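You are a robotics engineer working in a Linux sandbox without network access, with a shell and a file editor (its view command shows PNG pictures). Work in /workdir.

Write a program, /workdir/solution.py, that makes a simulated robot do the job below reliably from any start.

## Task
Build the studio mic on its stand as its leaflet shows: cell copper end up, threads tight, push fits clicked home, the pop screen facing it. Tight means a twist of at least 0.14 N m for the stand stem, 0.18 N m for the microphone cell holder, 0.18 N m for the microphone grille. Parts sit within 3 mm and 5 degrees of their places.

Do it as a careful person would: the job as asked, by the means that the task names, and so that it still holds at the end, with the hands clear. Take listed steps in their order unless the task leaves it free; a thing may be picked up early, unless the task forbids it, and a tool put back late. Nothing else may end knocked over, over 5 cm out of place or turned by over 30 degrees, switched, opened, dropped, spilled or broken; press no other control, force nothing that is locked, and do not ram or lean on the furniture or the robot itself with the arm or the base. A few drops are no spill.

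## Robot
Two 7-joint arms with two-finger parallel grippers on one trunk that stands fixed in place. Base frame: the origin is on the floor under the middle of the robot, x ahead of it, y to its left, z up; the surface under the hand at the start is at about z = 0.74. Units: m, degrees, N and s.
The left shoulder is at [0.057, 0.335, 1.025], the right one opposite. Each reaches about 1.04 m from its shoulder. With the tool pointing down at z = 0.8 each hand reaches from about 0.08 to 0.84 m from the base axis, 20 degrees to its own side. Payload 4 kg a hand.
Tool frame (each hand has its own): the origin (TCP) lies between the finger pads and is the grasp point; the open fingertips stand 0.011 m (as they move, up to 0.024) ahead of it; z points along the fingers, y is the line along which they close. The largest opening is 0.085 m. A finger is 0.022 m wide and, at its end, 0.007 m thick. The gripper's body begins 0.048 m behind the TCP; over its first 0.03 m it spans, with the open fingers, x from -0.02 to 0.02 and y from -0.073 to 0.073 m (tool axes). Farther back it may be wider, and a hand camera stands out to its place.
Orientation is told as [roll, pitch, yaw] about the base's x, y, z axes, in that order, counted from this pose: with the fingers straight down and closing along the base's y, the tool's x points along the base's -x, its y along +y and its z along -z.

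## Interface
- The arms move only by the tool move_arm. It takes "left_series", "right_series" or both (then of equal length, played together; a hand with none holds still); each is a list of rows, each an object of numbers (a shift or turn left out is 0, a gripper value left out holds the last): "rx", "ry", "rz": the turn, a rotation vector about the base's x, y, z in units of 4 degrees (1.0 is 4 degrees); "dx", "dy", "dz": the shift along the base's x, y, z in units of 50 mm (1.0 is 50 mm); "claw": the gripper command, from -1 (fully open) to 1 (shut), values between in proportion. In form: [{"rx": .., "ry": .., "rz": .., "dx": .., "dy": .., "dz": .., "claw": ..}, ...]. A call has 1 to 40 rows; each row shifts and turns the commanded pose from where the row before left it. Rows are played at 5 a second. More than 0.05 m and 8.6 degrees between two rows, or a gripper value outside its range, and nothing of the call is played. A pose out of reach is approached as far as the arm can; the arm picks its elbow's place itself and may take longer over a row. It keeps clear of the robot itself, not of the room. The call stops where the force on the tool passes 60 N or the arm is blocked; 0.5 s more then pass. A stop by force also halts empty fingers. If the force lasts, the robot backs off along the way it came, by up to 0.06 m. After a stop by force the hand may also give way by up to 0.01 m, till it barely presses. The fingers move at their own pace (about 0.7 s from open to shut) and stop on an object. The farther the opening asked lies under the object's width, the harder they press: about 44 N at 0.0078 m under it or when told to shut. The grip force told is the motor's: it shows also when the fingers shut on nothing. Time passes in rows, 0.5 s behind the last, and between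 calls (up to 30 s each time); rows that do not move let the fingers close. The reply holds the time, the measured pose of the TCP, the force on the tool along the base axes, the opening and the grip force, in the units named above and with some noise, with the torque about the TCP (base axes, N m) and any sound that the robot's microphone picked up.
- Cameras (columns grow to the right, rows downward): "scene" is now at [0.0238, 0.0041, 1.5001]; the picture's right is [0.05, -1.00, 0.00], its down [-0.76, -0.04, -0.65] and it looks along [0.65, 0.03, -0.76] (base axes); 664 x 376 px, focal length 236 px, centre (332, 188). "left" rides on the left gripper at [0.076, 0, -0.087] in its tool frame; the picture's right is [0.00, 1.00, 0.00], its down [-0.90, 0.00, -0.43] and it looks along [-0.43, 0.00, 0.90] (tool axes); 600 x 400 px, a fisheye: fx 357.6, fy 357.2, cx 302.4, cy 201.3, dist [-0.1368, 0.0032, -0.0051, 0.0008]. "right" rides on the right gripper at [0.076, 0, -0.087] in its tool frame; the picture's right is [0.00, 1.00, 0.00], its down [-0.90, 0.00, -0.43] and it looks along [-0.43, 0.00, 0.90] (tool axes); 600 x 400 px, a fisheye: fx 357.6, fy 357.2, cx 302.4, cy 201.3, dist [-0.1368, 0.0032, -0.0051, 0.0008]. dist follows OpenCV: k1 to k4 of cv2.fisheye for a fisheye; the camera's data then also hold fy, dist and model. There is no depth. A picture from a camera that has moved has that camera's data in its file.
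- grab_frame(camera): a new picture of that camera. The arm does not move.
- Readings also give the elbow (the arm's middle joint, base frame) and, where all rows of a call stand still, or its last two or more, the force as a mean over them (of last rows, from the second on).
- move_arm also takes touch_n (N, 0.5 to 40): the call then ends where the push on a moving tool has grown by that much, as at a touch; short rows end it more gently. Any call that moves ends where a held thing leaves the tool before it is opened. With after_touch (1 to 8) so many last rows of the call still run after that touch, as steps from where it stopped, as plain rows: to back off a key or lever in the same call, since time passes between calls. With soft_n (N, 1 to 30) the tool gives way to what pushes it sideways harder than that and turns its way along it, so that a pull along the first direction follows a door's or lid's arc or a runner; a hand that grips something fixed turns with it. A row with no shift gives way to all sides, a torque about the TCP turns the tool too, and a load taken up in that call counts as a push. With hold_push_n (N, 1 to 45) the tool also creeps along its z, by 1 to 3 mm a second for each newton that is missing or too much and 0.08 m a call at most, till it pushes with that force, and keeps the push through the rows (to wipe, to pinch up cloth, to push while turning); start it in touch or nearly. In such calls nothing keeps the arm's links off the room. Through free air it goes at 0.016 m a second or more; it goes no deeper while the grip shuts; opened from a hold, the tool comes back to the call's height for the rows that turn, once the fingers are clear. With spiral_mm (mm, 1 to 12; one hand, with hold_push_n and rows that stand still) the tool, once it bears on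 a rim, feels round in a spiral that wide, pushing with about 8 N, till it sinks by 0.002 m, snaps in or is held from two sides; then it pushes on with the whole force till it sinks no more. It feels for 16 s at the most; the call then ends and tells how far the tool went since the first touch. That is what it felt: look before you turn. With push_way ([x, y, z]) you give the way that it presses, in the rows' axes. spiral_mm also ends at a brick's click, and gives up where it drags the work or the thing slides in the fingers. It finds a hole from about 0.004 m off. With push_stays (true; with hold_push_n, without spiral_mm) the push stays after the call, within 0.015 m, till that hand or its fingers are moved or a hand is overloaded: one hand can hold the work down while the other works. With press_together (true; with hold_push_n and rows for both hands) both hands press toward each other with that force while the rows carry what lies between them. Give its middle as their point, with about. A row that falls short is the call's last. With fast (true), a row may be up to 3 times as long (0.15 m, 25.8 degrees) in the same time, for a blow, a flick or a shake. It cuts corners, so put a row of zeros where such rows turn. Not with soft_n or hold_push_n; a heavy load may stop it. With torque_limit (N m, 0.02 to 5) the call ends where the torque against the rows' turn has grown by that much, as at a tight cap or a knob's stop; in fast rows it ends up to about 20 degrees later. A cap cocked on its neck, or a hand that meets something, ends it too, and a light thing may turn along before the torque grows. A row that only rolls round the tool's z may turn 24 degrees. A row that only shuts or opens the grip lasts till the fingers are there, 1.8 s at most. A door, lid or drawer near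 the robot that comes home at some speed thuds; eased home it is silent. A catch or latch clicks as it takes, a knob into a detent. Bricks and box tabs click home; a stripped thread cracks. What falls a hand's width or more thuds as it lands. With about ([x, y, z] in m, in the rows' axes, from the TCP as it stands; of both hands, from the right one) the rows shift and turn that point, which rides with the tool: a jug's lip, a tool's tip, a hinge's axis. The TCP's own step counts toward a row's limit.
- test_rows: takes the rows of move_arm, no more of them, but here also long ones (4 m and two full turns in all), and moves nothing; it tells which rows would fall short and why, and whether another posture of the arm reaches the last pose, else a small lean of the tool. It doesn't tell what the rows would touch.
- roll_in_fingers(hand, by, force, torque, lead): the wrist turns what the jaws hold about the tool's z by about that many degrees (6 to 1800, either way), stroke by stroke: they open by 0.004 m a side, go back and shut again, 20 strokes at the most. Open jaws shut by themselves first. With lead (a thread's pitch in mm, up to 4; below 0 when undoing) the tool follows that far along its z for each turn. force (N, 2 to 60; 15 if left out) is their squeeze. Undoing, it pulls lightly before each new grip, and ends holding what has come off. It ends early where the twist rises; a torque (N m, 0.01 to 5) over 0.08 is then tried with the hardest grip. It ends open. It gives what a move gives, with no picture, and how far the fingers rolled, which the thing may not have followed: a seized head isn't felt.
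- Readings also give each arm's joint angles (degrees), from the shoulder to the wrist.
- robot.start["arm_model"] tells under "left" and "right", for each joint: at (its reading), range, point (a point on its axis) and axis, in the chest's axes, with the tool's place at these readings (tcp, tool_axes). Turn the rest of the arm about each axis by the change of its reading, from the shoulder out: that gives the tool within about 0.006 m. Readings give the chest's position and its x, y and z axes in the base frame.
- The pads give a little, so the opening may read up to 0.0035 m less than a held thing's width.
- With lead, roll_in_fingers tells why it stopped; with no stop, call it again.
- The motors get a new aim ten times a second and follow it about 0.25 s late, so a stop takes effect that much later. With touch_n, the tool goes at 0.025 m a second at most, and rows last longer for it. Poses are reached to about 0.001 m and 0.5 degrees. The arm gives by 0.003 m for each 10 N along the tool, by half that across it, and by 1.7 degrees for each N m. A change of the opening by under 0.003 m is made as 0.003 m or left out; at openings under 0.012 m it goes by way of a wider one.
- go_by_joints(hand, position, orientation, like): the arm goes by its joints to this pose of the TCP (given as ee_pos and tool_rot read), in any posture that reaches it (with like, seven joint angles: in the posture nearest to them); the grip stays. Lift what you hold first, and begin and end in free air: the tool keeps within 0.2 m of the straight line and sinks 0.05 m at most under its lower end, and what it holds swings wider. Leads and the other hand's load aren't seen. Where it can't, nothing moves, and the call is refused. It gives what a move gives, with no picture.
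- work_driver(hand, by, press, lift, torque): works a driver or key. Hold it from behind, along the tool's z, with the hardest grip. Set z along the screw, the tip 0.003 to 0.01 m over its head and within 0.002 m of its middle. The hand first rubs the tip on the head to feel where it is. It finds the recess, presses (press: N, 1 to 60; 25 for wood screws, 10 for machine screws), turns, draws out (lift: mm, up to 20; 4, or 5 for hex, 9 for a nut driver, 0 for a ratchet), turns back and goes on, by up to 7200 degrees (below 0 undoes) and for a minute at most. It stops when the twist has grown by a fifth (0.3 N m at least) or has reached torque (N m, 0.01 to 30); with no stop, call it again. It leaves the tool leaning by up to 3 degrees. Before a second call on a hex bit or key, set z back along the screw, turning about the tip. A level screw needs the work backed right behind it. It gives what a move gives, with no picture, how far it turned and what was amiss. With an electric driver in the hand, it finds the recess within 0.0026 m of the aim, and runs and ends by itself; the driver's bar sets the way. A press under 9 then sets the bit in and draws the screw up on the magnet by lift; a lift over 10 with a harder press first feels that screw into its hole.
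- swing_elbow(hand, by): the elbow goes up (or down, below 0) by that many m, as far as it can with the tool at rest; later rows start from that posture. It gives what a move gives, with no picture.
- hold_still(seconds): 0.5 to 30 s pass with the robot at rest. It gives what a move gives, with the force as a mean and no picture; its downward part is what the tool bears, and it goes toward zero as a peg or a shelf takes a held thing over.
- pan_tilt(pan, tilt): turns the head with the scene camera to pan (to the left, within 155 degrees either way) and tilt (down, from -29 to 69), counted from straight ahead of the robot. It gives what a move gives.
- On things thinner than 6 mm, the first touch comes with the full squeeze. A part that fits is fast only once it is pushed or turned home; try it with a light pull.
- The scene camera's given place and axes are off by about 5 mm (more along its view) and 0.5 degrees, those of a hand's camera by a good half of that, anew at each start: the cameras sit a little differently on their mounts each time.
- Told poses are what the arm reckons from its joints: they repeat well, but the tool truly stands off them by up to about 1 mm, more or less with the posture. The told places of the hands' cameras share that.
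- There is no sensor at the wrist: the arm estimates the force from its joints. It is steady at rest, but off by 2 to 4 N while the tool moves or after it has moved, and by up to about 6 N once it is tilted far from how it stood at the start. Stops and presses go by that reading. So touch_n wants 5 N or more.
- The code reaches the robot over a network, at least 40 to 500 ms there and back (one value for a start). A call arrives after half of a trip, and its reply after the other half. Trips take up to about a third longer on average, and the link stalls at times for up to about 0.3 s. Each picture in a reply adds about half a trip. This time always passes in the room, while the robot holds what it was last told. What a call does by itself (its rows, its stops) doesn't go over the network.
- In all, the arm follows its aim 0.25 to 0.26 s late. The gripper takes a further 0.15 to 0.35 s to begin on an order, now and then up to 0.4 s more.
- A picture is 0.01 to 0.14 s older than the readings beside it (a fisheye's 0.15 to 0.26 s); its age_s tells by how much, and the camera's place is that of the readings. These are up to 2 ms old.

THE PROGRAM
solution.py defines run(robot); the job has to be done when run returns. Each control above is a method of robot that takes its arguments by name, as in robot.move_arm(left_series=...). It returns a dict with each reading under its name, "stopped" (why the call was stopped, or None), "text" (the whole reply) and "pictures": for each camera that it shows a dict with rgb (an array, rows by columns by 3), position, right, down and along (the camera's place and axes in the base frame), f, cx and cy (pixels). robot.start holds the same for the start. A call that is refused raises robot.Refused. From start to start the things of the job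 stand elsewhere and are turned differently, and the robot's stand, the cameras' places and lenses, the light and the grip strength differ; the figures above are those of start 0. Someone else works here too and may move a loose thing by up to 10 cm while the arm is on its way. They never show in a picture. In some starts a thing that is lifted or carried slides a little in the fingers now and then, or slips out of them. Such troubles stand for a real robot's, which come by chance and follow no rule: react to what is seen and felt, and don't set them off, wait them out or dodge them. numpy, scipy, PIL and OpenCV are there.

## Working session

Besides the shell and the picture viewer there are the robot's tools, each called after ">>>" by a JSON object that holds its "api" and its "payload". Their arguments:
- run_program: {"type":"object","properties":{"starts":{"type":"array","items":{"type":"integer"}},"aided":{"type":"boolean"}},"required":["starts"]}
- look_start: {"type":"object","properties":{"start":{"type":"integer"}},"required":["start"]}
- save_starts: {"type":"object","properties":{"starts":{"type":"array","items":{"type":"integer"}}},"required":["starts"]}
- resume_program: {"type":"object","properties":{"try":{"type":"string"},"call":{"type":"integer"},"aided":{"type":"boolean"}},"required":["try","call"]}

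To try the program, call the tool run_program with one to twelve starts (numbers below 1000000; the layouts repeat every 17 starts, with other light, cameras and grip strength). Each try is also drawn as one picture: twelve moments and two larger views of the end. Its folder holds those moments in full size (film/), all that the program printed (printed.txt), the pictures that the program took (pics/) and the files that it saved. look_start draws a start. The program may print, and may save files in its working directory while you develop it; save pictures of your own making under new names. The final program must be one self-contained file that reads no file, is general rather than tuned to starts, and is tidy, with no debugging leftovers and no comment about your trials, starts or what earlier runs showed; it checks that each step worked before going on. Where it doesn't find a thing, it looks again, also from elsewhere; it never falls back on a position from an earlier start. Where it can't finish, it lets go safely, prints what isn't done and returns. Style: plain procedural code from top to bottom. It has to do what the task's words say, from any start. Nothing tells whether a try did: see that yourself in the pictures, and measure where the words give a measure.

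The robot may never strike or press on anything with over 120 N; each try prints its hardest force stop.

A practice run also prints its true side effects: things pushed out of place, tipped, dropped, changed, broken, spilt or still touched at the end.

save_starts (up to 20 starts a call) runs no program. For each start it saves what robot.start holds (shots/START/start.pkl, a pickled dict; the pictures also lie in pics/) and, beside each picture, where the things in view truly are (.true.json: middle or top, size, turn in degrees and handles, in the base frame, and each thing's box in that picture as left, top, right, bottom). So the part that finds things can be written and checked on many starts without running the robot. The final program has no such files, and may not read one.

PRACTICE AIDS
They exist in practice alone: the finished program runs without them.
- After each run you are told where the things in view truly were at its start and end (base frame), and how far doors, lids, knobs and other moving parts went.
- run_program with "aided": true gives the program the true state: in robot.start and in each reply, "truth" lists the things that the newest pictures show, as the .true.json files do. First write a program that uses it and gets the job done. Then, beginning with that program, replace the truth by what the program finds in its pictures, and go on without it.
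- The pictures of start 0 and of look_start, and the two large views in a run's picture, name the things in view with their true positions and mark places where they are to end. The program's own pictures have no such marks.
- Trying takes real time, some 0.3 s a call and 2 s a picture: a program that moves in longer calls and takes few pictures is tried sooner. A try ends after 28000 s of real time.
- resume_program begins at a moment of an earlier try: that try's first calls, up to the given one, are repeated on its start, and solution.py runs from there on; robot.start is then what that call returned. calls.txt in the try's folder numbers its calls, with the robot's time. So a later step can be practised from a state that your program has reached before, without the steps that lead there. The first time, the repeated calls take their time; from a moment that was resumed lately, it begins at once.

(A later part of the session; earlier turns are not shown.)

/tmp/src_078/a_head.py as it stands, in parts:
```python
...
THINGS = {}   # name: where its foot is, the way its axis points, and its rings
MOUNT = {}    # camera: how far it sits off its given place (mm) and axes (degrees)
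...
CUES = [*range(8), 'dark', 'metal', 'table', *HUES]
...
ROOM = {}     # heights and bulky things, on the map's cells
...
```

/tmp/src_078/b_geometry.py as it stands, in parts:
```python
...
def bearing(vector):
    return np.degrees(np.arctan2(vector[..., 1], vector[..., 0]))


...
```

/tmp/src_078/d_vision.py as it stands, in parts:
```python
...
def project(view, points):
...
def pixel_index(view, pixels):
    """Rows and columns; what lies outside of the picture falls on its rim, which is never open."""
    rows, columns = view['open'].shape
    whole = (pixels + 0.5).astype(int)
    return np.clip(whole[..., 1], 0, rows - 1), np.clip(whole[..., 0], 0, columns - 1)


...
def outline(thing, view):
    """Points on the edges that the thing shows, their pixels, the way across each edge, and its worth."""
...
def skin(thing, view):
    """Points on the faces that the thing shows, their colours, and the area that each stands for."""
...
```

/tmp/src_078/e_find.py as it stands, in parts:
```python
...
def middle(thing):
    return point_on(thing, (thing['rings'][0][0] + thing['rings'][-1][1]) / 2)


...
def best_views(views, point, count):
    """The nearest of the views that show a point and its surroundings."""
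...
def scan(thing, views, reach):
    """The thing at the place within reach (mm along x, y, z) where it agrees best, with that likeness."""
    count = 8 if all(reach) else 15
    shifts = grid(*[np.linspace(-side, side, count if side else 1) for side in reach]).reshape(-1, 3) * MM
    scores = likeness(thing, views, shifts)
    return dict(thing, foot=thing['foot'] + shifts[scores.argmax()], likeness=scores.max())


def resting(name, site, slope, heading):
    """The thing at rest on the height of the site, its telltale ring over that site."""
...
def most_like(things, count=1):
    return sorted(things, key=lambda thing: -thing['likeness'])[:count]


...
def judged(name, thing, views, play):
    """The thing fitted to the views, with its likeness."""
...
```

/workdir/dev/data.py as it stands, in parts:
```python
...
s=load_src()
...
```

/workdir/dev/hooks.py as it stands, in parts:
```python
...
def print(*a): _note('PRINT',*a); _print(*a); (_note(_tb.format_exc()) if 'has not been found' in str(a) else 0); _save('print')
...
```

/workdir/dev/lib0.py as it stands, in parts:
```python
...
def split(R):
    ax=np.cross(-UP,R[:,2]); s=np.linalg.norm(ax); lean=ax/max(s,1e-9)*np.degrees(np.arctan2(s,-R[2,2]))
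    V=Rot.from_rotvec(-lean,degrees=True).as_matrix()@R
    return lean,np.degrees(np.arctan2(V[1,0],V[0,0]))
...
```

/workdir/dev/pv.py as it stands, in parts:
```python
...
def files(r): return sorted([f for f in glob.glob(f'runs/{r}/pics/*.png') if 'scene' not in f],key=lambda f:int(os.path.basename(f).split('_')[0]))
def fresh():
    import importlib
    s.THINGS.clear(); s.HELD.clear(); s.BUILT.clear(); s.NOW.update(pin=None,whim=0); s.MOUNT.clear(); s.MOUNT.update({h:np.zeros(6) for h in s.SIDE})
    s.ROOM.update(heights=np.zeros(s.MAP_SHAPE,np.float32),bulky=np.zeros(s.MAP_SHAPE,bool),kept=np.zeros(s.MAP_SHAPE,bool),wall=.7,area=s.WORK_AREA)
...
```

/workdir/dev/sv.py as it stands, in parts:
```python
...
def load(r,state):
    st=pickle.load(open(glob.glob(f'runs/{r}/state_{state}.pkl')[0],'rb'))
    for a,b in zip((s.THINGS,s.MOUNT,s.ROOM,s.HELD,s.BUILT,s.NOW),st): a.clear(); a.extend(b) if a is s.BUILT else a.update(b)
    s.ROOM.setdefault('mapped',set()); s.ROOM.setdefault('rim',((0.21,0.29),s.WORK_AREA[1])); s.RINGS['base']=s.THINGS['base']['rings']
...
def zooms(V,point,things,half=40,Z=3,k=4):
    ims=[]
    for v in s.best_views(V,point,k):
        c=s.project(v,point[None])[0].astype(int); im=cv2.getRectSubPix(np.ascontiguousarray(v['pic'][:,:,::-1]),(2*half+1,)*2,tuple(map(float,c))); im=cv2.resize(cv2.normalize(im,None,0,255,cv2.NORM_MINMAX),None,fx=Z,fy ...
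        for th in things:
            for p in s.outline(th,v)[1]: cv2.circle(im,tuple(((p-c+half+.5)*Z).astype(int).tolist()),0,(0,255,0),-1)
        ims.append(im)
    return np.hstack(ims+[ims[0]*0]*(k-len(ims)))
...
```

```bash
cd /workdir; cat src/h_job.py
```

```text
# ---------------------------------------------------------------- setting parts on the stand

def top_of(thing, beyond=0.0):
    """The height of a standing thing's top, leaving out what is within so many mm of its axis."""
    return point_on(thing, max(ring[1] for ring in thing['rings'] if ring[2] > beyond))[2]


def go_over(point, hands, opening, held=None):
    """Takes one of these hands to a point, fingers down and with room to roll; gives that hand."""
    options = [dict(hand=hand, pose=np.r_[point, 0, 0, bearing(point - SHOULDER[hand]) + roll], opening=opening,
                    rise=MM, cost=abs(roll) / 60 + 5 * length(pose_now(hand)[:3] - point))
               for hand in hands for roll in range(-150, 151, 15)]
    best = easiest(options, (), held)
    if not best:
        raise RuntimeError('no hand gets over the place')
    travel(best['hand'], best['pose'])
    return best['hand']


def line_up(name, target):
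    """Fetches a part and holds it over a standing thing; gives the middle of that thing's top."""
    for tries_left in (3, 2, 1, 0):
        fetch(name)
        hand, held = HELD['hand'], HELD['thing']
        go_over(THINGS[target]['foot'] * FLAT + UP * (top_of(THINGS[target]) + 38 * MM + held['foot'][2]),
                [hand], opening_now(hand), held)
        view = look(hand)
        if sag(view) < 2 * MM and check_hold(view) or not tries_left:
            if not confirm(target, [view], [held_now()]):
                raise RuntimeError(f'the {target} is not where it was')
            check_table(view)
            whole = THINGS[target]
            upper = [ring for ring in whole['rings'] if point_on(whole, ring[1] + 62)[2] > top_of(whole)]
            crown = dict(whole, rings=upper)
            fit([crown], [view], (1, 1, 0.1, 0.02, 0.02, 1), (3, 2, 1.5), others=[held_now()])
            return crown['foot'] * FLAT + UP * top_of(crown)
        put_down()


def feel_in(top, deep_enough, lowest, spread=0.7 * MM):
    """Lowers the held part from over a point, trying places round it till its foot gets deep enough."""
    hand = HELD['hand']
    places = [towards(angle) * ring * spread
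              for ring, count in enumerate((1, 6, 9)) for angle in range(0, 360, 360 // count)]
    for gap in (16 * MM, 9 * MM):
        nudge(hand, top + UP * gap - held_now()['foot'])
    for place in places:
        for gap in (5 * MM, 2.5 * MM):
            nudge(hand, top + place + UP * gap - held_now()['foot'])
        for force in (5, 7):
            touch(hand, held_now()['foot'][2] - lowest, force)
            if held_now()['foot'][2] < deep_enough:
                return
        slid = sag(look(hand))
        if slid > MM and held_now()['foot'][2] - slid < deep_enough:
            return
        if slid > 4 * MM:
            raise RuntimeError(f'the {HELD["name"]} has slid in the fingers')
        top = top * FLAT + held_now()['foot'] * UP
        rise(hand, 8 * MM)
    raise RuntimeError(f'the {HELD["name"]} does not go on')


def set_on(name):
    part, top = PARTS[name], line_up(name, 'base')
    seat = point_on(THINGS['base'], part['seat'])[2]
    NOW['loose'] |= 'clicks' in part
    feel_in(top, seat + part['proud'] * MM, seat + (2 if name == 'liner' else -4) * MM)


def is_set_on(name):
    off = THINGS[name]['foot'] - point_on(THINGS['base'], PARTS[name]['seat'])
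    return length(off[:2]) < 5 * MM and off[2] < (PARTS[name]['proud'] + 0.5) * MM


def rise_over(hand, thing, gap=34 * MM):
    """Lifts a hand clear of the stand and of a part on it; the arm stops once where the fingers come free."""
    height = max(top_of(thing), top_of(THINGS['base'])) + gap
    for _ in range(2):
        if abs(height - pose_now(hand)[2]) > 3 * MM:
            rise(hand, height - pose_now(hand)[2])


def leave_on_stand():
    """Lets go of the held part where it is and takes the fingers up clear of it."""
    hand, thing = HELD['hand'], held_now()
    THINGS[HELD['name']] = dict(thing, axis=UP)
    let_go()
    rise_over(hand, thing)


def press_home(hand):
    """Pushes harder and harder, till the loose push fit clicks."""
    for force in (14, 18, 24, 30, 35, 40):
        if NOW['loose']:
            touch(hand, 0.05, force)
    if NOW['loose']:
        rise(hand, -4 * MM)
        touch(hand, 0.05, 40)


def feel_top(name):
    """Sets the fingertips on a part on the stand; gives the hand and how far the part is above its seat."""
    part, base = PARTS[name], THINGS['base']
    home = make_thing(name, point_on(base, part['seat']))
    opening, tip = part['feel'] * MM, fingertip(part['feel'] * MM) + 1.8 * MM
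    now = THINGS.get(name, make_thing(name, base['foot'] * FLAT + UP * top_of(base)))
    start = base['foot'] * FLAT + UP * (max(top_of(now), top_of(base)) + 34 * MM)
    hand = min(SIDE, key=lambda hand: length(pose_now(hand)[:3] - start))
    if length(pose_now(hand)[:3] - start) > 4 * MM:
        hand = go_over(start, SIDE, 0.06)
        steer(hand, np.r_[start, 0, 0, pose_now(hand)[5]])
    set_opening(hand, opening)
    for _ in range(2):
        touch(hand, pose_now(hand)[2] - tip - top_of(home, part['feel'] / 2) + 8.5 * MM)
    proud = pose_now(hand)[2] - tip - top_of(home, part['feel'] / 2)
    THINGS.pop(name, None)
    if proud < -5.6 * MM:
        raise RuntimeError(f'the {name} is neither to be seen nor on the stand')
    THINGS[name] = dict(now, foot=home['foot'] + UP * proud)
    return hand, proud


def click_back_in(name):
    """Where a push fit under the held part has popped: eases it out of its catch and presses it home anew."""
    print(f'a push fit has popped under the {name}')
    set_opening(HELD['hand'], 0)
    rise(HELD['hand'], 2.5 * MM)
    leave_on_stand()
    hand = feel_top(name)[0]
    press_home(hand)
    rise_over(hand, THINGS[name], 45 * MM)


def screw_tight(name):
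    """Turns a threaded part on till its twist is reached, and reached again at once.

    The grille is started in a light grip: held fast, it jerks the preamp out of its catch as the thread takes.
    """
    for squeeze in (7, 9, 20, 20, 20, 20) if name == 'grille' else [20] * 5:
        if not HELD:
            take(name, grip_from_above(name))
            touch(HELD['hand'], 0.02, 20)
            ease_off(HELD['hand'])
        if squeeze < 20:
            set_opening(HELD['hand'], HELD['width'] + 10 * MM)
        call('roll_in_fingers', hand=HELD['hand'], by=1800, force=squeeze, torque=PARTS[name]['twist'], lead=1.25)
        if 'rose to the torque' in NOW['text']:
            if NOW['fingers rolled'] < 45 and 'pop' not in sounds():
                NOW['loose'] = False    # a loose push fit would have turned along
                return
        elif NOW['loose']:
            click_back_in(name)
    if HELD:
        leave_on_stand()
    raise RuntimeError(f'the {name} does not come tight')


def wring(hand, start, lift=0.0, **options):
    """Turns the gripped ring the way that tightens the threads, giving way to what pushes it sideways.

    A hand that has no room to turn on first takes a new grip, with the bearing that it had at the start.
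    """
    pose, give = pose_now(hand), np.array(NOW[hand + '_wrist_force'][:2]) * 0.25 * MM
    stroke = np.linspace(pose, pose + [*give, lift, 0, 0, -30], 13)
    if strain(hand, stroke).max() > 0.95 or not is_clear(stroke, hand_body(0.06), obstacles(['base', 'ring'])[1]):
        ease_off(hand)
        set_opening(hand, RING_WIDTH + 12 * MM)
        steer(hand, np.r_[pose[:3], start[3:]])
        set_opening(hand, 0)
    stopped = play(hand, stroke, **options)
    keep_elbow_up(hand)
    return stopped


def wring_ring_down():
    """The tight ring cocks under a straight push, so it is turned as it is pushed."""
    hand, seat = HELD['hand'], point_on(THINGS['base'], PARTS['ring']['seat'])[2]
    start = pose_now(hand)
    for force in (6, 9, 11, 13, 15, 17, 20, 24, 28):
        before = held_now()['foot'][2] - seat
        wring(hand, start, hold_push_n=force)
        proud = held_now()['foot'][2] - seat
        if proud < 0.3 * MM or before - proud < 0.7 * MM and (proud < 2 * MM or force > 15):
            break
    ease_off(hand)


def take_ring_off(hand):
    """A ring that hangs askew on the stand goes back to the table; a hard pull would take the preamp along."""
    ring = make_thing('ring', point_on(THINGS['base'], PARTS['ring']['seat']))
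    set_opening(hand, RING_WIDTH + 18 * MM)
    start = np.r_[ring['foot'] + UP * (fingertip(RING_WIDTH) + 4 * MM), pose_now(hand)[3:]]
    steer(hand, start)
    del THINGS['ring']
    close_on(hand, 'ring', RING_WIDTH)
    if any(wring(hand, start, lift * MM, touch_n=10) for lift in (3, 4, 5, 6)):
        set_opening(hand, RING_WIDTH + 18 * MM)
        raise RuntimeError('the ring is jammed')
    held = make_thing('ring', UP * (fingertip(RING_WIDTH) + MM), -UP)
    HELD.update(hand=hand, name='ring', width=RING_WIDTH, thing=held, back=UP * 0.05)
    lift_out()
    put_down()


def try_sleeve():
    """The sleeve's ends look alike, but the preamp's catch lies less deep in the upper one."""
    for _ in range(4):
        if THINGS['sleeve'].get('right way up'):
            return
        grip_from_above('sleeve')
        if max(length((THINGS['sleeve']['foot'] - at) * FLAT) for at in SHOULDER.values()) > 0.665:
            shift_part('sleeve')
        rim = line_up('preamp', 'sleeve')
        feel_in(rim, rim[2] - 3 * MM, rim[2] - 11 * MM)
        in_sleeve = pose_now(HELD['hand'])[2]
        rise(HELD['hand'], 0.04)
        depth = RINGS['sleeve'][0][1] - (in_sleeve - put_down()) / MM
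        if 3.4 < depth < 5.35:
            THINGS['sleeve']['right way up'] = True
        elif 5.35 <= depth < 7:
            THINGS['sleeve'].update(foot=rim, axis=-UP)
    if not THINGS['sleeve'].get('right way up'):
        raise RuntimeError("the sleeve's upper end was not found")


def build(name):
    """Puts a part on the stand, fastens it, and feels that it is home."""
    part = PARTS[name]
    if name not in THINGS:
        hand, proud = feel_top(name)
        if name == 'ring' and proud > 6 * MM:
            take_ring_off(hand)
        else:
            rise(hand, 0.04)
    if not is_set_on(name):
        if name == 'sleeve':
            try_sleeve()
        set_on(name)
    if 'twist' in part:
        screw_tight(name)
    if HELD and name == 'ring':
        wring_ring_down()
    if HELD:
        leave_on_stand()
    hand, proud = feel_top(name)
    for _ in range(3):
        if NOW['loose']:
            press_home(hand)
        elif proud < 1.5 * MM:
            break
        elif name == 'ring' and proud > 6 * MM:
            take_ring_off(hand)
            raise RuntimeError('the ring had cocked')
        else:
            touch(hand, proud + 0.015, 7 if name == 'liner' else 25)
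        rise_over(hand, THINGS[name])
        hand, proud = feel_top(name)
    rise_over(hand, THINGS[name], 45 * MM)
    if proud > 1.5 * MM or NOW['loose']:
        raise RuntimeError(f'the {name} is not home')
    del THINGS[name]
    rings = [(low + part['seat'], high + part['seat'], *rest) for low, high, *rest in RINGS[name]]
    THINGS['base']['rings'] = RINGS['base'] = sorted([*RINGS['base'], *rings], key=lambda ring: ring[1])


# ---------------------------------------------------------------- the base and the pop screen

def distance_to_line(points, start, end):
    way = (end - start) * FLAT
    share = np.clip(((points - start) * way).sum(-1) / (length(way) ** 2 + 1e-12), 0, 1)
    return length((points - start - way * share[..., None]) * FLAT)


def parts_in_way(start, end):
    return [name for name in PARTS if name in THINGS and name != 'screen' and length(end - start) > MM
            and distance_to_line(solid_points(THINGS[name], 12), start, end).min() < 70 * MM]


def working_place():
    """The nearest place for the base at which both hands reach the stand and have room to roll."""
    start, cells = THINGS['base']['foot'], map_cells()[::3, ::3]
    low, tall = (cells[ROOM['heights'][::3, ::3] > height] for height in (0.015, 0.08))
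    pin = NOW['pin']['foot'] - start
    best, lowest_cost = start, np.inf
    for shift in [np.zeros(3), *sorted(box_points([(-0.25, 0.15), (-0.2, 0.2), (0, 0)], 0.012), key=length)]:
        spot, spare = start + shift, 0.012 * shift.any()
        reaches = [spot - SHOULDER['right'], spot - SHOULDER['left'], spot + pin - SHOULDER['left']]
        if (length(shift) < lowest_cost and length(np.array(reaches) * FLAT).max() < 0.655 - spare and spot[0] > 0.4
                and length((spot - THINGS['disc']['foot']) * FLAT) > 0.14 + spare and length(tall - spot).min() > 0.13
                and (not spare or distance_to_line(low, start + unit(shift) * 0.01, spot).min() > 64 * MM)):
            cost = length(shift) + 0.04 * len(parts_in_way(start, spot))
            if cost < lowest_cost:
                best, lowest_cost = spot, cost
    return best


def slide_base(shift):
    """Drags the base along the table by its stud."""
    grip = easiest(grips('base', THINGS['base'], {0: 0, 12: 1, -12: 1}), ['base'],
                   suits=lambda grip: ends_clear(grip, shift, 'base'))
    if not grip:
        raise RuntimeError('no hand gets at the base')
    take('base', grip)
    hand, start = grip['hand'], pose_now(grip['hand'])
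    THINGS['base'] = held_now()
    HELD.clear()
    creep(hand, shifted(start, shift), 35)
    set_opening(hand, grip['opening'] + 20 * MM)
    for thing in (THINGS['base'], NOW['pin']):
        thing['foot'] = thing['foot'] + (pose_now(hand) - start)[:3] * FLAT
    rise(hand, 0.08)
    if not confirm('base', [look(hand)]):
        raise RuntimeError('the base did not follow the hand')


def place_base():
    """Brings the base to its working place, once the parts in its way are set aside."""
    for _ in range(3):
        start, end = THINGS['base']['foot'], working_place()
        ROOM['kept'] = distance_to_line(map_cells(), start, end) < 64 * MM
        if length(end - start) < MM:
            return
        for name in parts_in_way(start, end):
            shift_part(name)
        slide_base(end - start)


def pin_bearing():
    return bearing(NOW['pin']['foot'] - THINGS['base']['foot'])


def screen_pose(held, foot, side):
    """The pose of a hand that holds the pop screen upright on this foot, with one side (0 or 180) to the stand."""
    across = unit(np.cross(held['axis'], held['face']))
    axes = turned(UP * (pin_bearing() + side)) @ [np.cross(across, held['axis']), across, held['axis']]
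    return make_pose(foot - axes @ held['foot'], axes)


def beside_pin(hand, held):
    """The best way for this hand to hold the pop screen just outside the pin, or None."""
    options = []
    for side in (0, 180):
        pose = screen_pose(held, NOW['pin']['foot'] + UP * 25 * MM, side)
        if strain(hand, pose[None])[0] < 1:
            options += [dict(hand=hand, pose=shifted(pose, towards(pin_bearing() + turn) * gap), side=side,
                             opening=8 * MM, rise=MM, cost=abs(turn) / 60 - 50 * gap)
                        for turn in (0, 40, -40, 70, -70) for gap in (0.04, 0.02, 0.003)]
    return easiest(options, ['screen', 'disc'], held)


def take_screen():
    """Pinches the disc from above; fingers that close askew turn the pop screen on its foot."""
    for _ in range(3):
        if THINGS['screen']['axis'][2] < 0.9:
            shift_part('screen')
    screen, options = THINGS['screen'], []
    for hand, side, askew, lean, spare in itertools.product(
            SIDE, (90, -90), (0, 20, -20, 35, -35, 45, -45), (0, 10, -10, 20, -20), (26, 14)):
        heading = bearing(screen['face']) + side + askew
        pose = np.r_[screen['foot'] + UP * (DISC_HEIGHT + 14 * MM), towards(heading - 90)[:2] * lean, heading]
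        options.append(dict(hand=hand, pose=pose, by='disc', width=6 * MM, opening=(spare + 0.6 * abs(askew)) * MM,
                            held=dict(in_tool(screen, pose), face=np.array([0.0, 1.0, 0.0])),
                            cost=abs(askew) / 15 + abs(lean) / 10 - spare / 3, rise=0.055))
    grip = easiest(options, ['screen', 'disc'], suits=lambda grip: beside_pin(grip['hand'], grip['held']))
    if not grip or screen['axis'][2] < 0.9:
        raise RuntimeError('no hand gets at the pop screen')
    take('screen', grip)
    HELD['thing']['face'] = grip['held']['face']


def set_screen_on(hand):
    """Carries the pop screen to the base, sees how it hangs and where the pin is, and lowers it onto the pin."""
    beside = beside_pin(hand, HELD['thing'])
    if not beside:
        raise RuntimeError('the pin is out of reach')
    travel(hand, beside['pose'])
    view, before = look(hand), held_now()
    screen = scan(scan(before, [view], 20 * FLAT), [view], 3 * FLAT)
    pads = before['foot'] + before['axis'] * length(HELD['thing']['foot'])
    screen['axis'] = unit(pads - screen['foot'])
    fit([screen], [view], (3, 3, 1, 0.5, 0.5, 1))
    HELD['thing'] = in_tool(screen, pose_now(hand))
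    pin = confirm('base', [view], [screen]) and find_pin([view], pin_bearing(), 28)
    if not pin:
        raise RuntimeError('the pin is not where it was')
    NOW.update(pin=pin, loose=True)
    top = point_on(pin, RINGS['pin'][0][1])
    move(hand, unwound(hand, screen_pose(HELD['thing'], top + UP * 16 * MM, beside['side'])))
    feel_in(top, top[2] - 7 * MM, pin['foot'][2] - 10 * MM, 1.3 * MM)


def fit_screen():
    """Pushes the pop screen onto the base's pin, its disc facing the microphone."""
    on_pin = length(THINGS['screen']['foot'] - NOW['pin']['foot']) < 11 * MM
    take_screen()
    hand = HELD['hand']
    if not on_pin:
        lift_out()
        set_screen_on(hand)
    askew = wrap(2 * (pin_bearing() - bearing(held_now()['face']))) / 2
    if abs(askew) > 2:
        pose = pose_now(hand)
        move(hand, unwound(hand, make_pose(pose[:3], turned(UP * askew) @ tool_axes(pose))))
    press_home(hand)
    if NOW['loose']:
        rise(hand, 0.04)
        raise RuntimeError('the pop screen did not click')
    ease_off(hand)
    THINGS.update(screen=held_now(), disc=disc_of(held_now()))
    let_go(8 * MM)
    rise(hand, 0.06)
    NOW['haven'].pop(hand)
    if not confirm('disc', [look(hand)]):
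        raise RuntimeError('the pop screen is not to be seen on its pin')


# ---------------------------------------------------------------- the job

def begin(robot):
    NOW.update(robot.start, robot=robot, chance=np.random.default_rng(0), whim=0.0, loose=False, pin=None, haven={})
    MOUNT.update({hand: np.zeros(6) for hand in SIDE})
    ROOM.update(heights=np.zeros(MAP_SHAPE, np.float32), bulky=np.zeros(MAP_SHAPE, bool),
                kept=np.zeros(MAP_SHAPE, bool), wall=0.7)
    NOW['first views'] = [make_view(hand, robot.start['pictures'][hand]) for hand in SIDE]


def look_round():
    """Parks both hands and makes the first survey."""
    for hand in ('right', 'left'):
        aside = np.array([0.4, 0.29 * SIDE[hand], 1.09])
        roll = np.clip(SIDE[hand] * NOW[hand + '_joint angles'][6], -160, 160)
        go_untwisted(hand, np.r_[aside, 0, 0, bearing(aside - SHOULDER[hand]) - roll])
        move(hand, PARK[hand])
    survey(NOW['first views'])


def recover():
    """Backs out of a step that went wrong, and finds everything anew."""
    NOW['whim'] += 0.4
    for hand in SIDE:
        if HELD.get('hand') != hand and NOW[hand + '_grip_force'] > 1:
            set_opening(hand, opening_now(hand) + 10 * MM)
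        if hand in NOW['haven']:
            ease_off(hand)
            move(hand, NOW['haven'].pop(hand))
    if THINGS:
        try:
            if HELD:
                put_down(HELD['thing']['axis'][2] < -0.45)
        finally:
            survey()


def persist(name):
    """Does one step, with some more tries where it goes wrong; tells whether it is done."""
    step = {'survey': look_round, 'base': place_base, 'screen': fit_screen}.get(name, lambda: build(name))
    NOW['whim'] = 0.0
    for attempt in range(TRIES):
        try:
            if attempt:
                recover()
            step()
            return True
        except (RuntimeError, ValueError) as trouble:
            print(f'{name}: {trouble}')
        except KeyError as missing:
            print(f'{name}: the {missing} has not been found')
    return False


def give_up():
    """Frees the hands; a part for which no free spot is found is lowered till it bears on something."""
    try:
        recover()
    finally:
        if HELD:
            hand = HELD['hand']
            touch(hand, pose_now(hand)[2] - TABLE)
            let_go()
            rise(hand, 0.1)


def run(robot):
    begin(robot)
    try:
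        for name in ['survey', 'base', *PARTS]:
            if not persist(name):
                give_up()
                break
            BUILT.extend({name} & PARTS.keys())
        for hand in SIDE:
            travel(hand, PARK[hand])
    except (RuntimeError, ValueError, KeyError) as trouble:
        print(f'the hands could not be parked: {trouble}')
    missing = [name for name in PARTS if name not in BUILT]
    print('not fitted: ' + ', '.join(missing) if missing else 'the microphone is built')
```

```bash
cd /workdir; cat runs/082_start173/printed.txt | cut -c1-200 | head -40; echo; cat runs/082_start181/printed.txt | cut -c1-200 | head -40; ls runs/082_start173; ls runs/082_start173/pics | wc -l; cat dev/pv.py; cat dev/pl.py; cat dev/sv.py
```

```text
base: the fingers did not get hold of the damper
sleeve: it slipped out of the fingers
sleeve: the preamp is not where it was
sleeve: the 'preamp' has not been found
sleeve: the 'preamp' has not been found
sleeve: the 'preamp' has not been found
sleeve: the 'preamp' has not been found
sleeve: the 'preamp' has not been found
sleeve: the 'preamp' has not been found
sleeve: the 'preamp' has not been found
sleeve: the 'preamp' has not been found
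not fitted: sleeve, preamp, capsule, ring, liner, grille, screen

sleeve: it slipped out of the fingers
sleeve: the fingers did not get hold of the preamp
sleeve: the 'preamp' has not been found
sleeve: the fingers did not get hold of the preamp
sleeve: the fingers did not get hold of the preamp
sleeve: the fingers did not get hold of the preamp
sleeve: the preamp is not where it was
sleeve: the preamp is not where it was
sleeve: the preamp is not where it was
sleeve: the fingers did not get hold of the preamp
not fitted: sleeve, preamp, capsule, ring, liner, grille, screen
calls.txt
film
film.png
pics
printed.txt
solution.py
330
"""views from a final build's pics folder"""
import sys,time,json; sys.path.insert(0,'dev')
from data import *
M=np.array([[0,1,0],[-0.9048,0,-0.4258],[-0.4258,0,0.9048]]).T
def pview(f,opening=0.085):
    p=json.load(open(f[:-4]+'.json')); c=f[:-4].split('_')[-1]; p['rgb']=cv2.imread(f)[:,:,::-1]
    A=s.Rotation.from_matrix(np.array([p[k] for k in('right','down','along')]).T@M.T).as_matrix()
    pose=s.make_pose(np.array(p['position'])-A@[0.076,0,-0.087],A)
    s.pose_now=lambda h:pose; s.opening_now=lambda h:opening
    return dict(s.make_view(c,p),pic=p['rgb'],raw=p['rgb'],pose=pose,n=int(os.path.basename(f).split('_')[0]))
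def files(r): return sorted([f for f in glob.glob(f'runs/{r}/pics/*.png') if 'scene' not in f],key=lambda f:int(os.path.basename(f).split('_')[0]))
def fresh():
    import importlib
    s.THINGS.clear(); s.HELD.clear(); s.BUILT.clear(); s.NOW.update(pin=None,whim=0); s.MOUNT.clear(); s.MOUNT.update({h:np.zeros(6) for h in s.SIDE})
    s.ROOM.update(heights=np.zeros(s.MAP_SHAPE,np.float32),bulky=np.zeros(s.MAP_SHAPE,bool),kept=np.zeros(s.MAP_SHAPE,bool),wall=.7,area=s.WORK_AREA)
def first(r):
    fresh(); V=[pview(f) for f in files(r)[:12]]; V=V[:2]+[v for v in V[2:] if abs(v['pose'][2]-1.03)<.006]
    s.tour=lambda:V; s.survey(); return V
if __name__=='__main__':
    from sv import zooms
    rows=[]
    for r,xy in (('072_start137',(.445,.071)),('072_start139',(.427,.087)),('072_start141',(.492,.05)),('072_start138',(.432,.187))):
        V=first(r); print(r,len(V),set(s.LOOKS)-set(s.THINGS))
        th=s.make_thing('cell',[*xy,.74]); near=s.best_views(V,th['foot']+[0,0,.02],5); s.THINGS.pop('cell',None)
        j=s.judged('cell',dict(th),near,s.STANDING); print(j['likeness'],j['foot']*1e3,[round(s.likeness(j,[v])[0],2) for v in near])
        print([np.round(x[:2]*1e3) for x in s.itertools.islice(s.sites('cell',[s.without_known(v) for v in V]),12)])
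        rows.append(zooms(V,s.middle(th),[],35,3,5))
    cv2.imwrite('v/a.png',np.vstack(rows))
import sys; sys.path.insert(0,'dev')
from pv import *
fresh(); r,a,b=sys.argv[1],int(sys.argv[2]),int(sys.argv[3]); L=[]
for f in files(r):
    n=int(os.path.basename(f).split('_')[0])
    if a<=n<=b:
        v=pview(f)
        if abs(v['pose'][2]-1.03)>.006:
            print(n,v['camera'][0],np.round(v['pose']*[1e3,1e3,1e3,1,1,1]).astype(int).tolist(),end='; ')
            im=v['raw'][:,:,::-1].copy(); cv2.putText(im,str(n),(60,40),0,1.2,(0,255,0),3); L.append(im)
sheet(L[:20],5,sc=.5)
"""sv.py run state first_call : repeats the survey that follows a saved state"""
import sys,time; sys.path.insert(0,'dev')
from data import *
def load(r,state):
    st=pickle.load(open(glob.glob(f'runs/{r}/state_{state}.pkl')[0],'rb'))
    for a,b in zip((s.THINGS,s.MOUNT,s.ROOM,s.HELD,s.BUILT,s.NOW),st): a.clear(); a.extend(b) if a is s.BUILT else a.update(b)
    s.ROOM.setdefault('mapped',set()); s.ROOM.setdefault('rim',((0.21,0.29),s.WORK_AREA[1])); s.RINGS['base']=s.THINGS['base']['rings']
def views_after(r,n0,count=10):
    now={};T={};V=[]
    for n,name,kw,rd,p in records('runs/'+r):
        now.update(rd); addtruth(T,rd)
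        if n>n0 and p and name=='grab_frame':
            (c,pic),=p.items()
            if abs(now[c+'_ee_pos'][2]-1.03)>.004:
                if V: break
                continue
            pic['rgb']=cv2.imread('runs/%s/c%04d.png'%(r,n))[:,:,::-1]; s.NOW.update(now); V.append(dict(s.make_view(c,pic),n=n,pic=pic['rgb']))
            if len(V)==count: break
    return V,T
def zooms(V,point,things,half=40,Z=3,k=4):
    ims=[]
    for v in s.best_views(V,point,k):
        c=s.project(v,point[None])[0].astype(int); im=cv2.getRectSubPix(np.ascontiguousarray(v['pic'][:,:,::-1]),(2*half+1,)*2,tuple(map(float,c))); im=cv2.resize(cv2.normalize(im,None,0,255,cv2.NORM_MINMAX),None,fx=Z,fy=Z,interpolation=cv2.INTER_CUBIC)
        for th in things:
            for p in s.outline(th,v)[1]: cv2.circle(im,tuple(((p-c+half+.5)*Z).astype(int).tolist()),0,(0,255,0),-1)
        ims.append(im)
    return np.hstack(ims+[ims[0]*0]*(k-len(ims)))
if __name__=='__main__':
    r,state,name=sys.argv[1:4]; load(r,state); V,T=views_after(r,int(state.split('_')[-1])); s.tour=lambda:V
    t=time.time(); s.survey(); print(len(V),'%.0fs'%(time.time()-t),T[name]['centre'],T[name]['tilt'],T[name]['yaw'])
    ns=[n for n in ([name,'disc'] if name=='screen' else [name]) if n in s.THINGS]
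    for n in ns: th=s.THINGS[n]; print(n,np.round(s.middle(th)*1e3),th['axis'],s.likeness(th,s.best_views(V,s.middle(th),5)))
    cv2.imwrite('v/%s.png'%(sys.argv+['a'])[4],zooms(V,np.array(T[name]['centre']),[s.THINGS[n] for n in ns],*((130,1) if name=='screen' else (40,3))))
```

```bash
cd /workdir; cat > /tmp/a1.py <<'E'
import sys; sys.path.insert(0,'dev')
from pv import *
from sv import zooms
V,T,MO,R=pickle.load(open('/tmp/p173.pkl','rb'))
s.THINGS.update(T); s.MOUNT.update(MO); s.ROOM.update(R)
print(len(V),[v['n'] for v in V],list(T))
p=np.array([0.408,-0.117,0.758])
cv2.imwrite('v/a.png',zooms(V,p,[],40,4,4))
E
python3 /tmp/a1.py; cat dev/data.py | head -40
```

```text
10 [1143, 1146, 1151, 1157, 1161, 1168, 1171, 1176, 1181, 1184] ['base', 'ring', 'liner', 'disc', 'capsule', 'grille', 'screen']
import sys,pickle,glob,types,os,cv2,numpy as np
np.set_printoptions(precision=2,suppress=True,linewidth=200)
def load_src():
    m=types.ModuleType('s')
    for f in sorted(glob.glob('/workdir/src/*.py')): exec(compile(open(f).read(),f,'exec'),m.__dict__)
    return m
s=load_src()
SHORT={'preamplifier':'preamp'}
def records(d):
    f=open(d+'/all.pkl','rb')
    while True:
        try: yield pickle.load(f)
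        except EOFError: return
def tthing(n,t):
    c=np.array(t['centre']); L=t['size'][2]
    if t['tilt']<45: return s.make_thing(n,np.r_[c[:2],t['foot_top_z'][0]])
    if t['tilt']>135: return s.make_thing(n,np.r_[c[:2],t['foot_top_z'][1]],-s.UP)
    a=s.towards(t['yaw']+(90 if n=='sleeve' else 0)); return s.make_thing(n,c-a*L/2,a)
def tthings(T):
    o={n:tthing(n,t) for n,t in T.items() if n in s.RINGS}
    if 'base' in o: o['pin']=s.make_thing('pin',o['base']['foot']+s.towards(T['base']['yaw']-90)*.046+[0,0,.018])
    if 'screen' in o: o['disc']=s.make_thing('disc',o['screen']['foot']+[0,0,.168],s.towards(T['screen']['yaw']+90))
    return o
def addtruth(T,r):
    for x in r.get('truth') or []: n=x['name'].split()[-1]; T[SHORT.get(n,n)]=x
def frames(d,upto=10**9):
    """(number, camera, picture, readings, truth)"""
    now={}; T={}
    if os.path.exists(d+'/start.pkl'):
        r=pickle.load(open(d+'/start.pkl','rb')); now.update(r); addtruth(T,r)
        for c,p in r['pictures'].items():
            if c!='scene': yield 0,c,p,dict(now),dict(T)
    for n,name,kw,r,pics in records(d):
        if n>upto: return
        now.update(r); addtruth(T,r)
        for c,p in pics.items():
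            p=dict(p,rgb=cv2.imread(d+'/c%04d.png'%n)[:,:,::-1].copy()); yield n,c,p,dict(now),dict(T)
def reset():
    s.THINGS.clear(); s.MOUNT.update({c:np.zeros(6) for c in('left','right','scene')})
def view(f):
```

View /workdir/v/a.png

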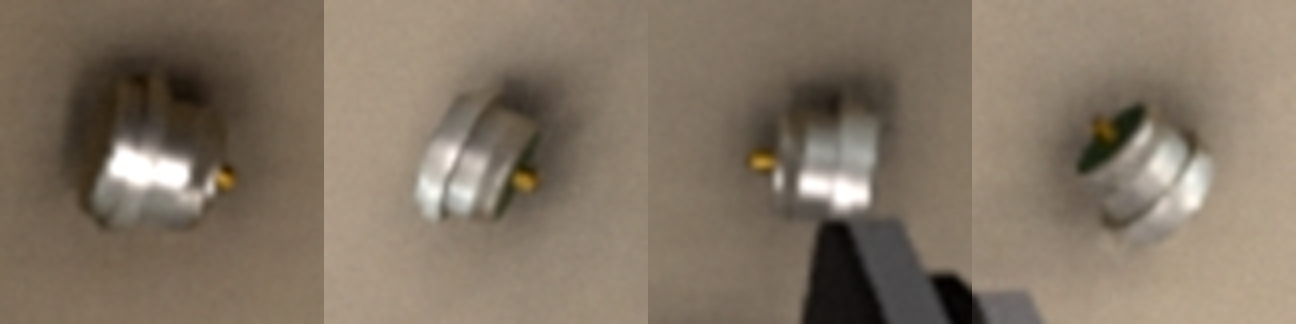

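```bash
cd /workdir; cat > /tmp/a2.py <<'E'
import sys; sys.path.insert(0,'dev')
from pv import *
from sv import zooms
V,T,MO,R=pickle.load(open('/tmp/p173.pkl','rb'))
s.THINGS.update(T); s.MOUNT.update(MO); s.ROOM.update(R)
p=np.array([0.408,-0.117,0.74])
near=s.best_views(V,p+[0,0,.02],5)
def parts(thing,views):
    out=[]
    for view in views:
        edges,_,normals,worth=s.outline(thing,view); faces,colours,areas=s.skin(thing,view)
        e=view['cues'][(np.rint(s.bearing(normals)/22.5).astype(int)%8,*s.pixel_index(view,s.project(view,edges)))]@worth/worth.sum()/255
        d={}
        for c in set(colours):
            m=colours==c; d[c]=round(view['cues'][(s.CUES.index(c),*s.pixel_index(view,s.project(view,faces[m])))]@areas[m]/areas[m].sum()/255,2)
        out.append((round(e,2),d))
    return out
G=[]
for slope in (28,0,-7,-14,-20,-62):
    g=[]
    for h in range(0,360,12):
        th=s.resting('preamp',p,slope,h); th['foot']+= (p-s.middle(th))*s.FLAT
        g.append(s.scan(th,near[:3],14*s.FLAT))
    b=s.most_like(g,1)[0]; j=s.judged('preamp',dict(b),near,s.STANDING)
    print(slope,round(b['likeness'],2),round(j['likeness'],2),np.round(s.middle(j)*1e3),round(s.bearing(j['axis'])))
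    G.append(j)
b=s.most_like(G)[0]
for x in parts(b,near): print(x)
l=s.judged('preamp',dict(b),near,s.LOOSE); print(l['likeness'],l['axis'],np.degrees(np.arcsin(l['axis'][2])),s.middle(l)*1e3)
cv2.imwrite('v/a.png',np.vstack([zooms(V,p+[0,0,.02],[b],40,4,4),zooms(V,p+[0,0,.02],[l],40,4,4)]))
E
python3 /tmp/a2.py
```

```text
28 0.45 0.37 [ 401. -109.  765.] 163
0 0.49 0.4 [ 406. -111.  761.] 167
-7 0.51 0.43 [ 411. -117.  760.] -22
-14 0.56 0.48 [ 409. -117.  759.] -22
-20 0.58 0.49 [ 408. -116.  759.] -22
-62 0.56 0.42 [ 399. -108.  758.] -170
(np.float64(0.41), {np.str_('metal'): np.float64(0.95), np.str_('gold'): np.float64(0.05), np.str_('green'): np.float64(0.0)})
(np.float64(0.61), {np.str_('metal'): np.float64(0.97), np.str_('gold'): np.float64(0.69), np.str_('green'): np.float64(0.0)})
(np.float64(0.41), {np.str_('metal'): np.float64(0.93), np.str_('gold'): np.float64(0.62), np.str_('green'): np.float64(0.0)})
(np.float64(0.52), {np.str_('metal'): np.float64(0.93), np.str_('gold'): np.float64(0.72), np.str_('green'): np.float64(0.0)})
(np.float64(0.11), {np.str_('metal'): np.float64(0.0), np.str_('gold'): np.float64(0.0), np.str_('green'): np.float64(0.0)})
0.4507748799689649 [ 0.89 -0.35 -0.28] -16.289398303354233 [ 408.21 -116.49  758.25]
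```

View /workdir/v/a.png

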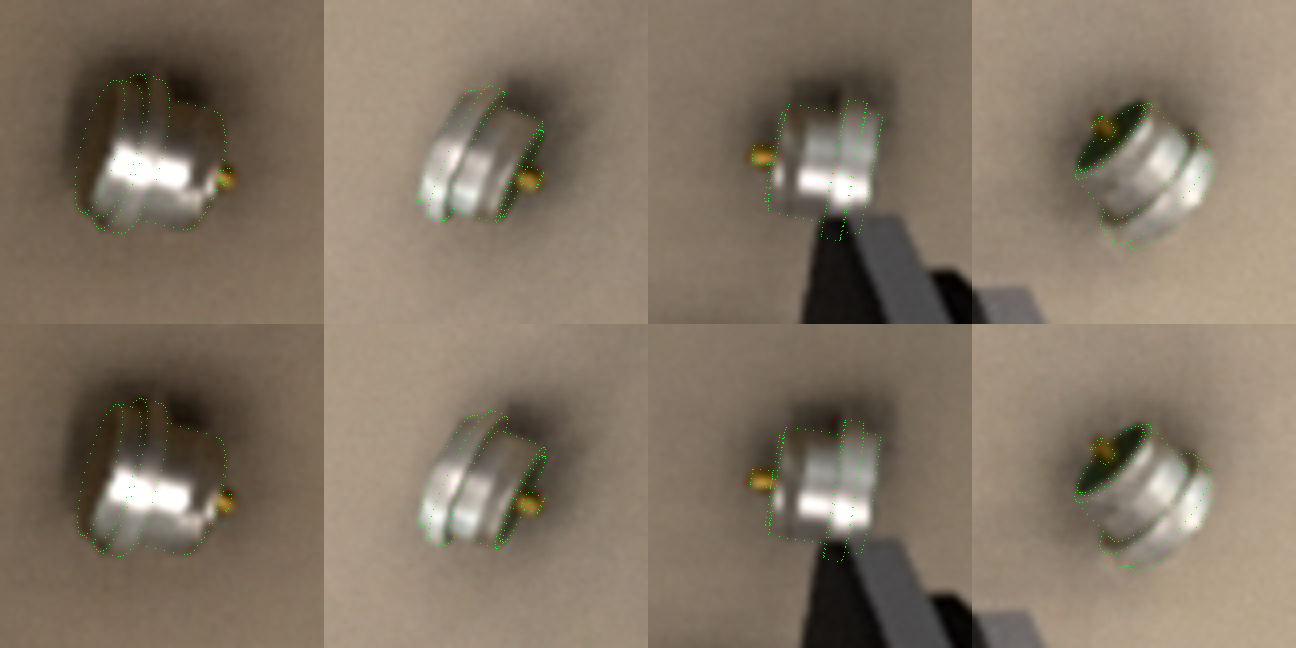

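```bash
cd /workdir; cat > /tmp/a3.py <<'E'
import sys; sys.path.insert(0,'dev')
from pv import *
from sv import zooms
V,T,MO,R=pickle.load(open('/tmp/p173.pkl','rb'))
s.THINGS.update(T); s.MOUNT.update(MO); s.ROOM.update(R)
p=np.array([0.408,-0.117,0.74])
near=s.best_views(V,p+[0,0,.02],10)
th=s.resting('preamp',p,-16,-22); th['foot']+= (np.array([.4082,-.1165,0])-s.middle(th))*s.FLAT
for v in near:
    faces,colours,areas=s.skin(th,v)
    for c in ('green','gold'):
        m=colours==c
        if m.any():
            t=np.log(v['rgb'][s.pixel_index(v,s.project(v,faces[m]))]); w=areas[m]/areas[m].sum()
            print(v['n'],c,round(areas[m].sum()),'red,blue,light',np.round([w@(t[:,0]-t[:,1]),w@(t[:,2]-t[:,1]),w@t[:,1]],2))
print(T['base']['foot'],len(T['base']['rings']),[v['pose'].round(2) for v in near])
cv2.imwrite('v/a.png',zooms(V,p+[0,0,.02],[],60,2,6))
fs=files('082_start181'); fresh()
L=[(int(os.path.basename(f).split('_')[0]),json.load(open(f[:-4]+'.json'))['position'][2]) for f in fs]
print([(n,round(z,2)) for n,z in L if n>400])
E
python3 /tmp/a3.py
```

```text
1143 green 132 red,blue,light [ 0.   -0.01 -0.15]
1143 gold 124 red,blue,light [ 0.08 -0.29 -0.08]
1146 green 943 red,blue,light [-0.02 -0.15 -0.63]
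1146 gold 279 red,blue,light [ 0.1  -0.47 -0.45]
1161 green 341 red,blue,light [ 0.01 -0.06 -0.23]
1161 gold 254 red,blue,light [ 0.09 -0.43 -0.18]
1157 green 1474 red,blue,light [-0.11 -0.16 -0.88]
1157 gold 289 red,blue,light [ 0.06 -0.45 -0.74]
1181 green 347 red,blue,light [-0.07  0.11 -1.36]
1181 gold 260 red,blue,light [-0.06  0.11 -1.35]
[0.61 0.01 0.74] 3 [array([ 0.46, -0.08,  1.03, -0.06, -0.07, 89.79]), array([ 0.63, -0.14,  1.03, -0.35, -0.13, 99.88]), array([   0.46,   -0.28,    1.03,    0.42,    0.05, -110.12]), array([  0.6 ,  -0.17,   1.03,   0.41,  -0.01, -70.24]), array([ 0.61,  0.12,  1.03, -0.44, -0.15, 69.82])]
[(406, 0.94), (418, 0.94), (428, 0.88), (449, 0.98), (461, 0.94), (482, 0.86), (493, 1.12), (496, 1.12), (500, 1.13), (506, 1.12), (509, 1.12), (517, 1.12), (520, 1.12), (524, 1.13), (528, 1.12), (531, 1.12), (537, 0.91), (554, 0.97), (557, 0.97), (571, 0.88), (591, 1.12), (594, 1.12), (598, 1.13), (603, 1.12), (606, 1.12), (613, 1.12), (617, 1.12), (621, 1.13), (626, 1.12), (630, 1.12), (644, 1.12), (647, 1.12), (652, 1.13), (657, 1.12), (660, 1.12), (667, 1.12), (670, 1.12), (674, 1.13), (679, 1.12), (682, 1.12), (695, 0.91), (704, 0.94), (717, 0.88), (739, 1.12), (742, 1.12), (747, 1.13), (751, 1.12), (754, 1.11), (761, 1.12), (764, 1.12), (768, 1.13), (773, 1.12), (777, 1.12), (785, 0.96), (806, 1.12), (809, 1.12), (814, 1.13), (819, 1.12), (822, 1.12), (829, 1.12), (832, 1.12), (837, 1.13), (842, 1.12), (846, 1.12), (853, 0.96), (871, 1.12), (874, 1.12), (879, 1.13), (884, 1.11), (887, 1.11), (895, 1.12), (898, 1.12), (902, 1.13), (906, 1.12), (909, 1.12), (914, 0.94), (928, 0.88), (932, 0.89), (946, 0.88), (958, 1.12), (961, 1.12), (966, 1.13), (971, 1.12), (974, 1.12), (981, 1.12), (984, 1.12), (988, 1.13), (992, 1.12), (995, 1.12), (1002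, 0.97), (1015, 0.88), (1029, 0.88), (1040, 1.12), (1043, 1.12), (1048, 1.13), (1053, 1.12), (1056, 1.12), (1064, 1.12), (1067, 1.12), (1071, 1.13), (1075, 1.12), (1078, 1.12), (1085, 0.96), (1103, 0.88), (1119, 0.88), (1130, 1.12), (1133, 1.12), (1138, 1.13), (1143, 1.12), (1146, 1.11), (1153, 1.12), (1156, 1.12), (1160, 1.13), (1164, 1.12), (1167, 1.12), (1181, 0.96), (1199, 1.12), (1202, 1.12), (1207, 1.13), (1213, 1.12), (1216, 1.12), (1223, 1.12), (1226, 1.12), (1230, 1.13), (1236, 1.12), (1240, 1.12)]
```

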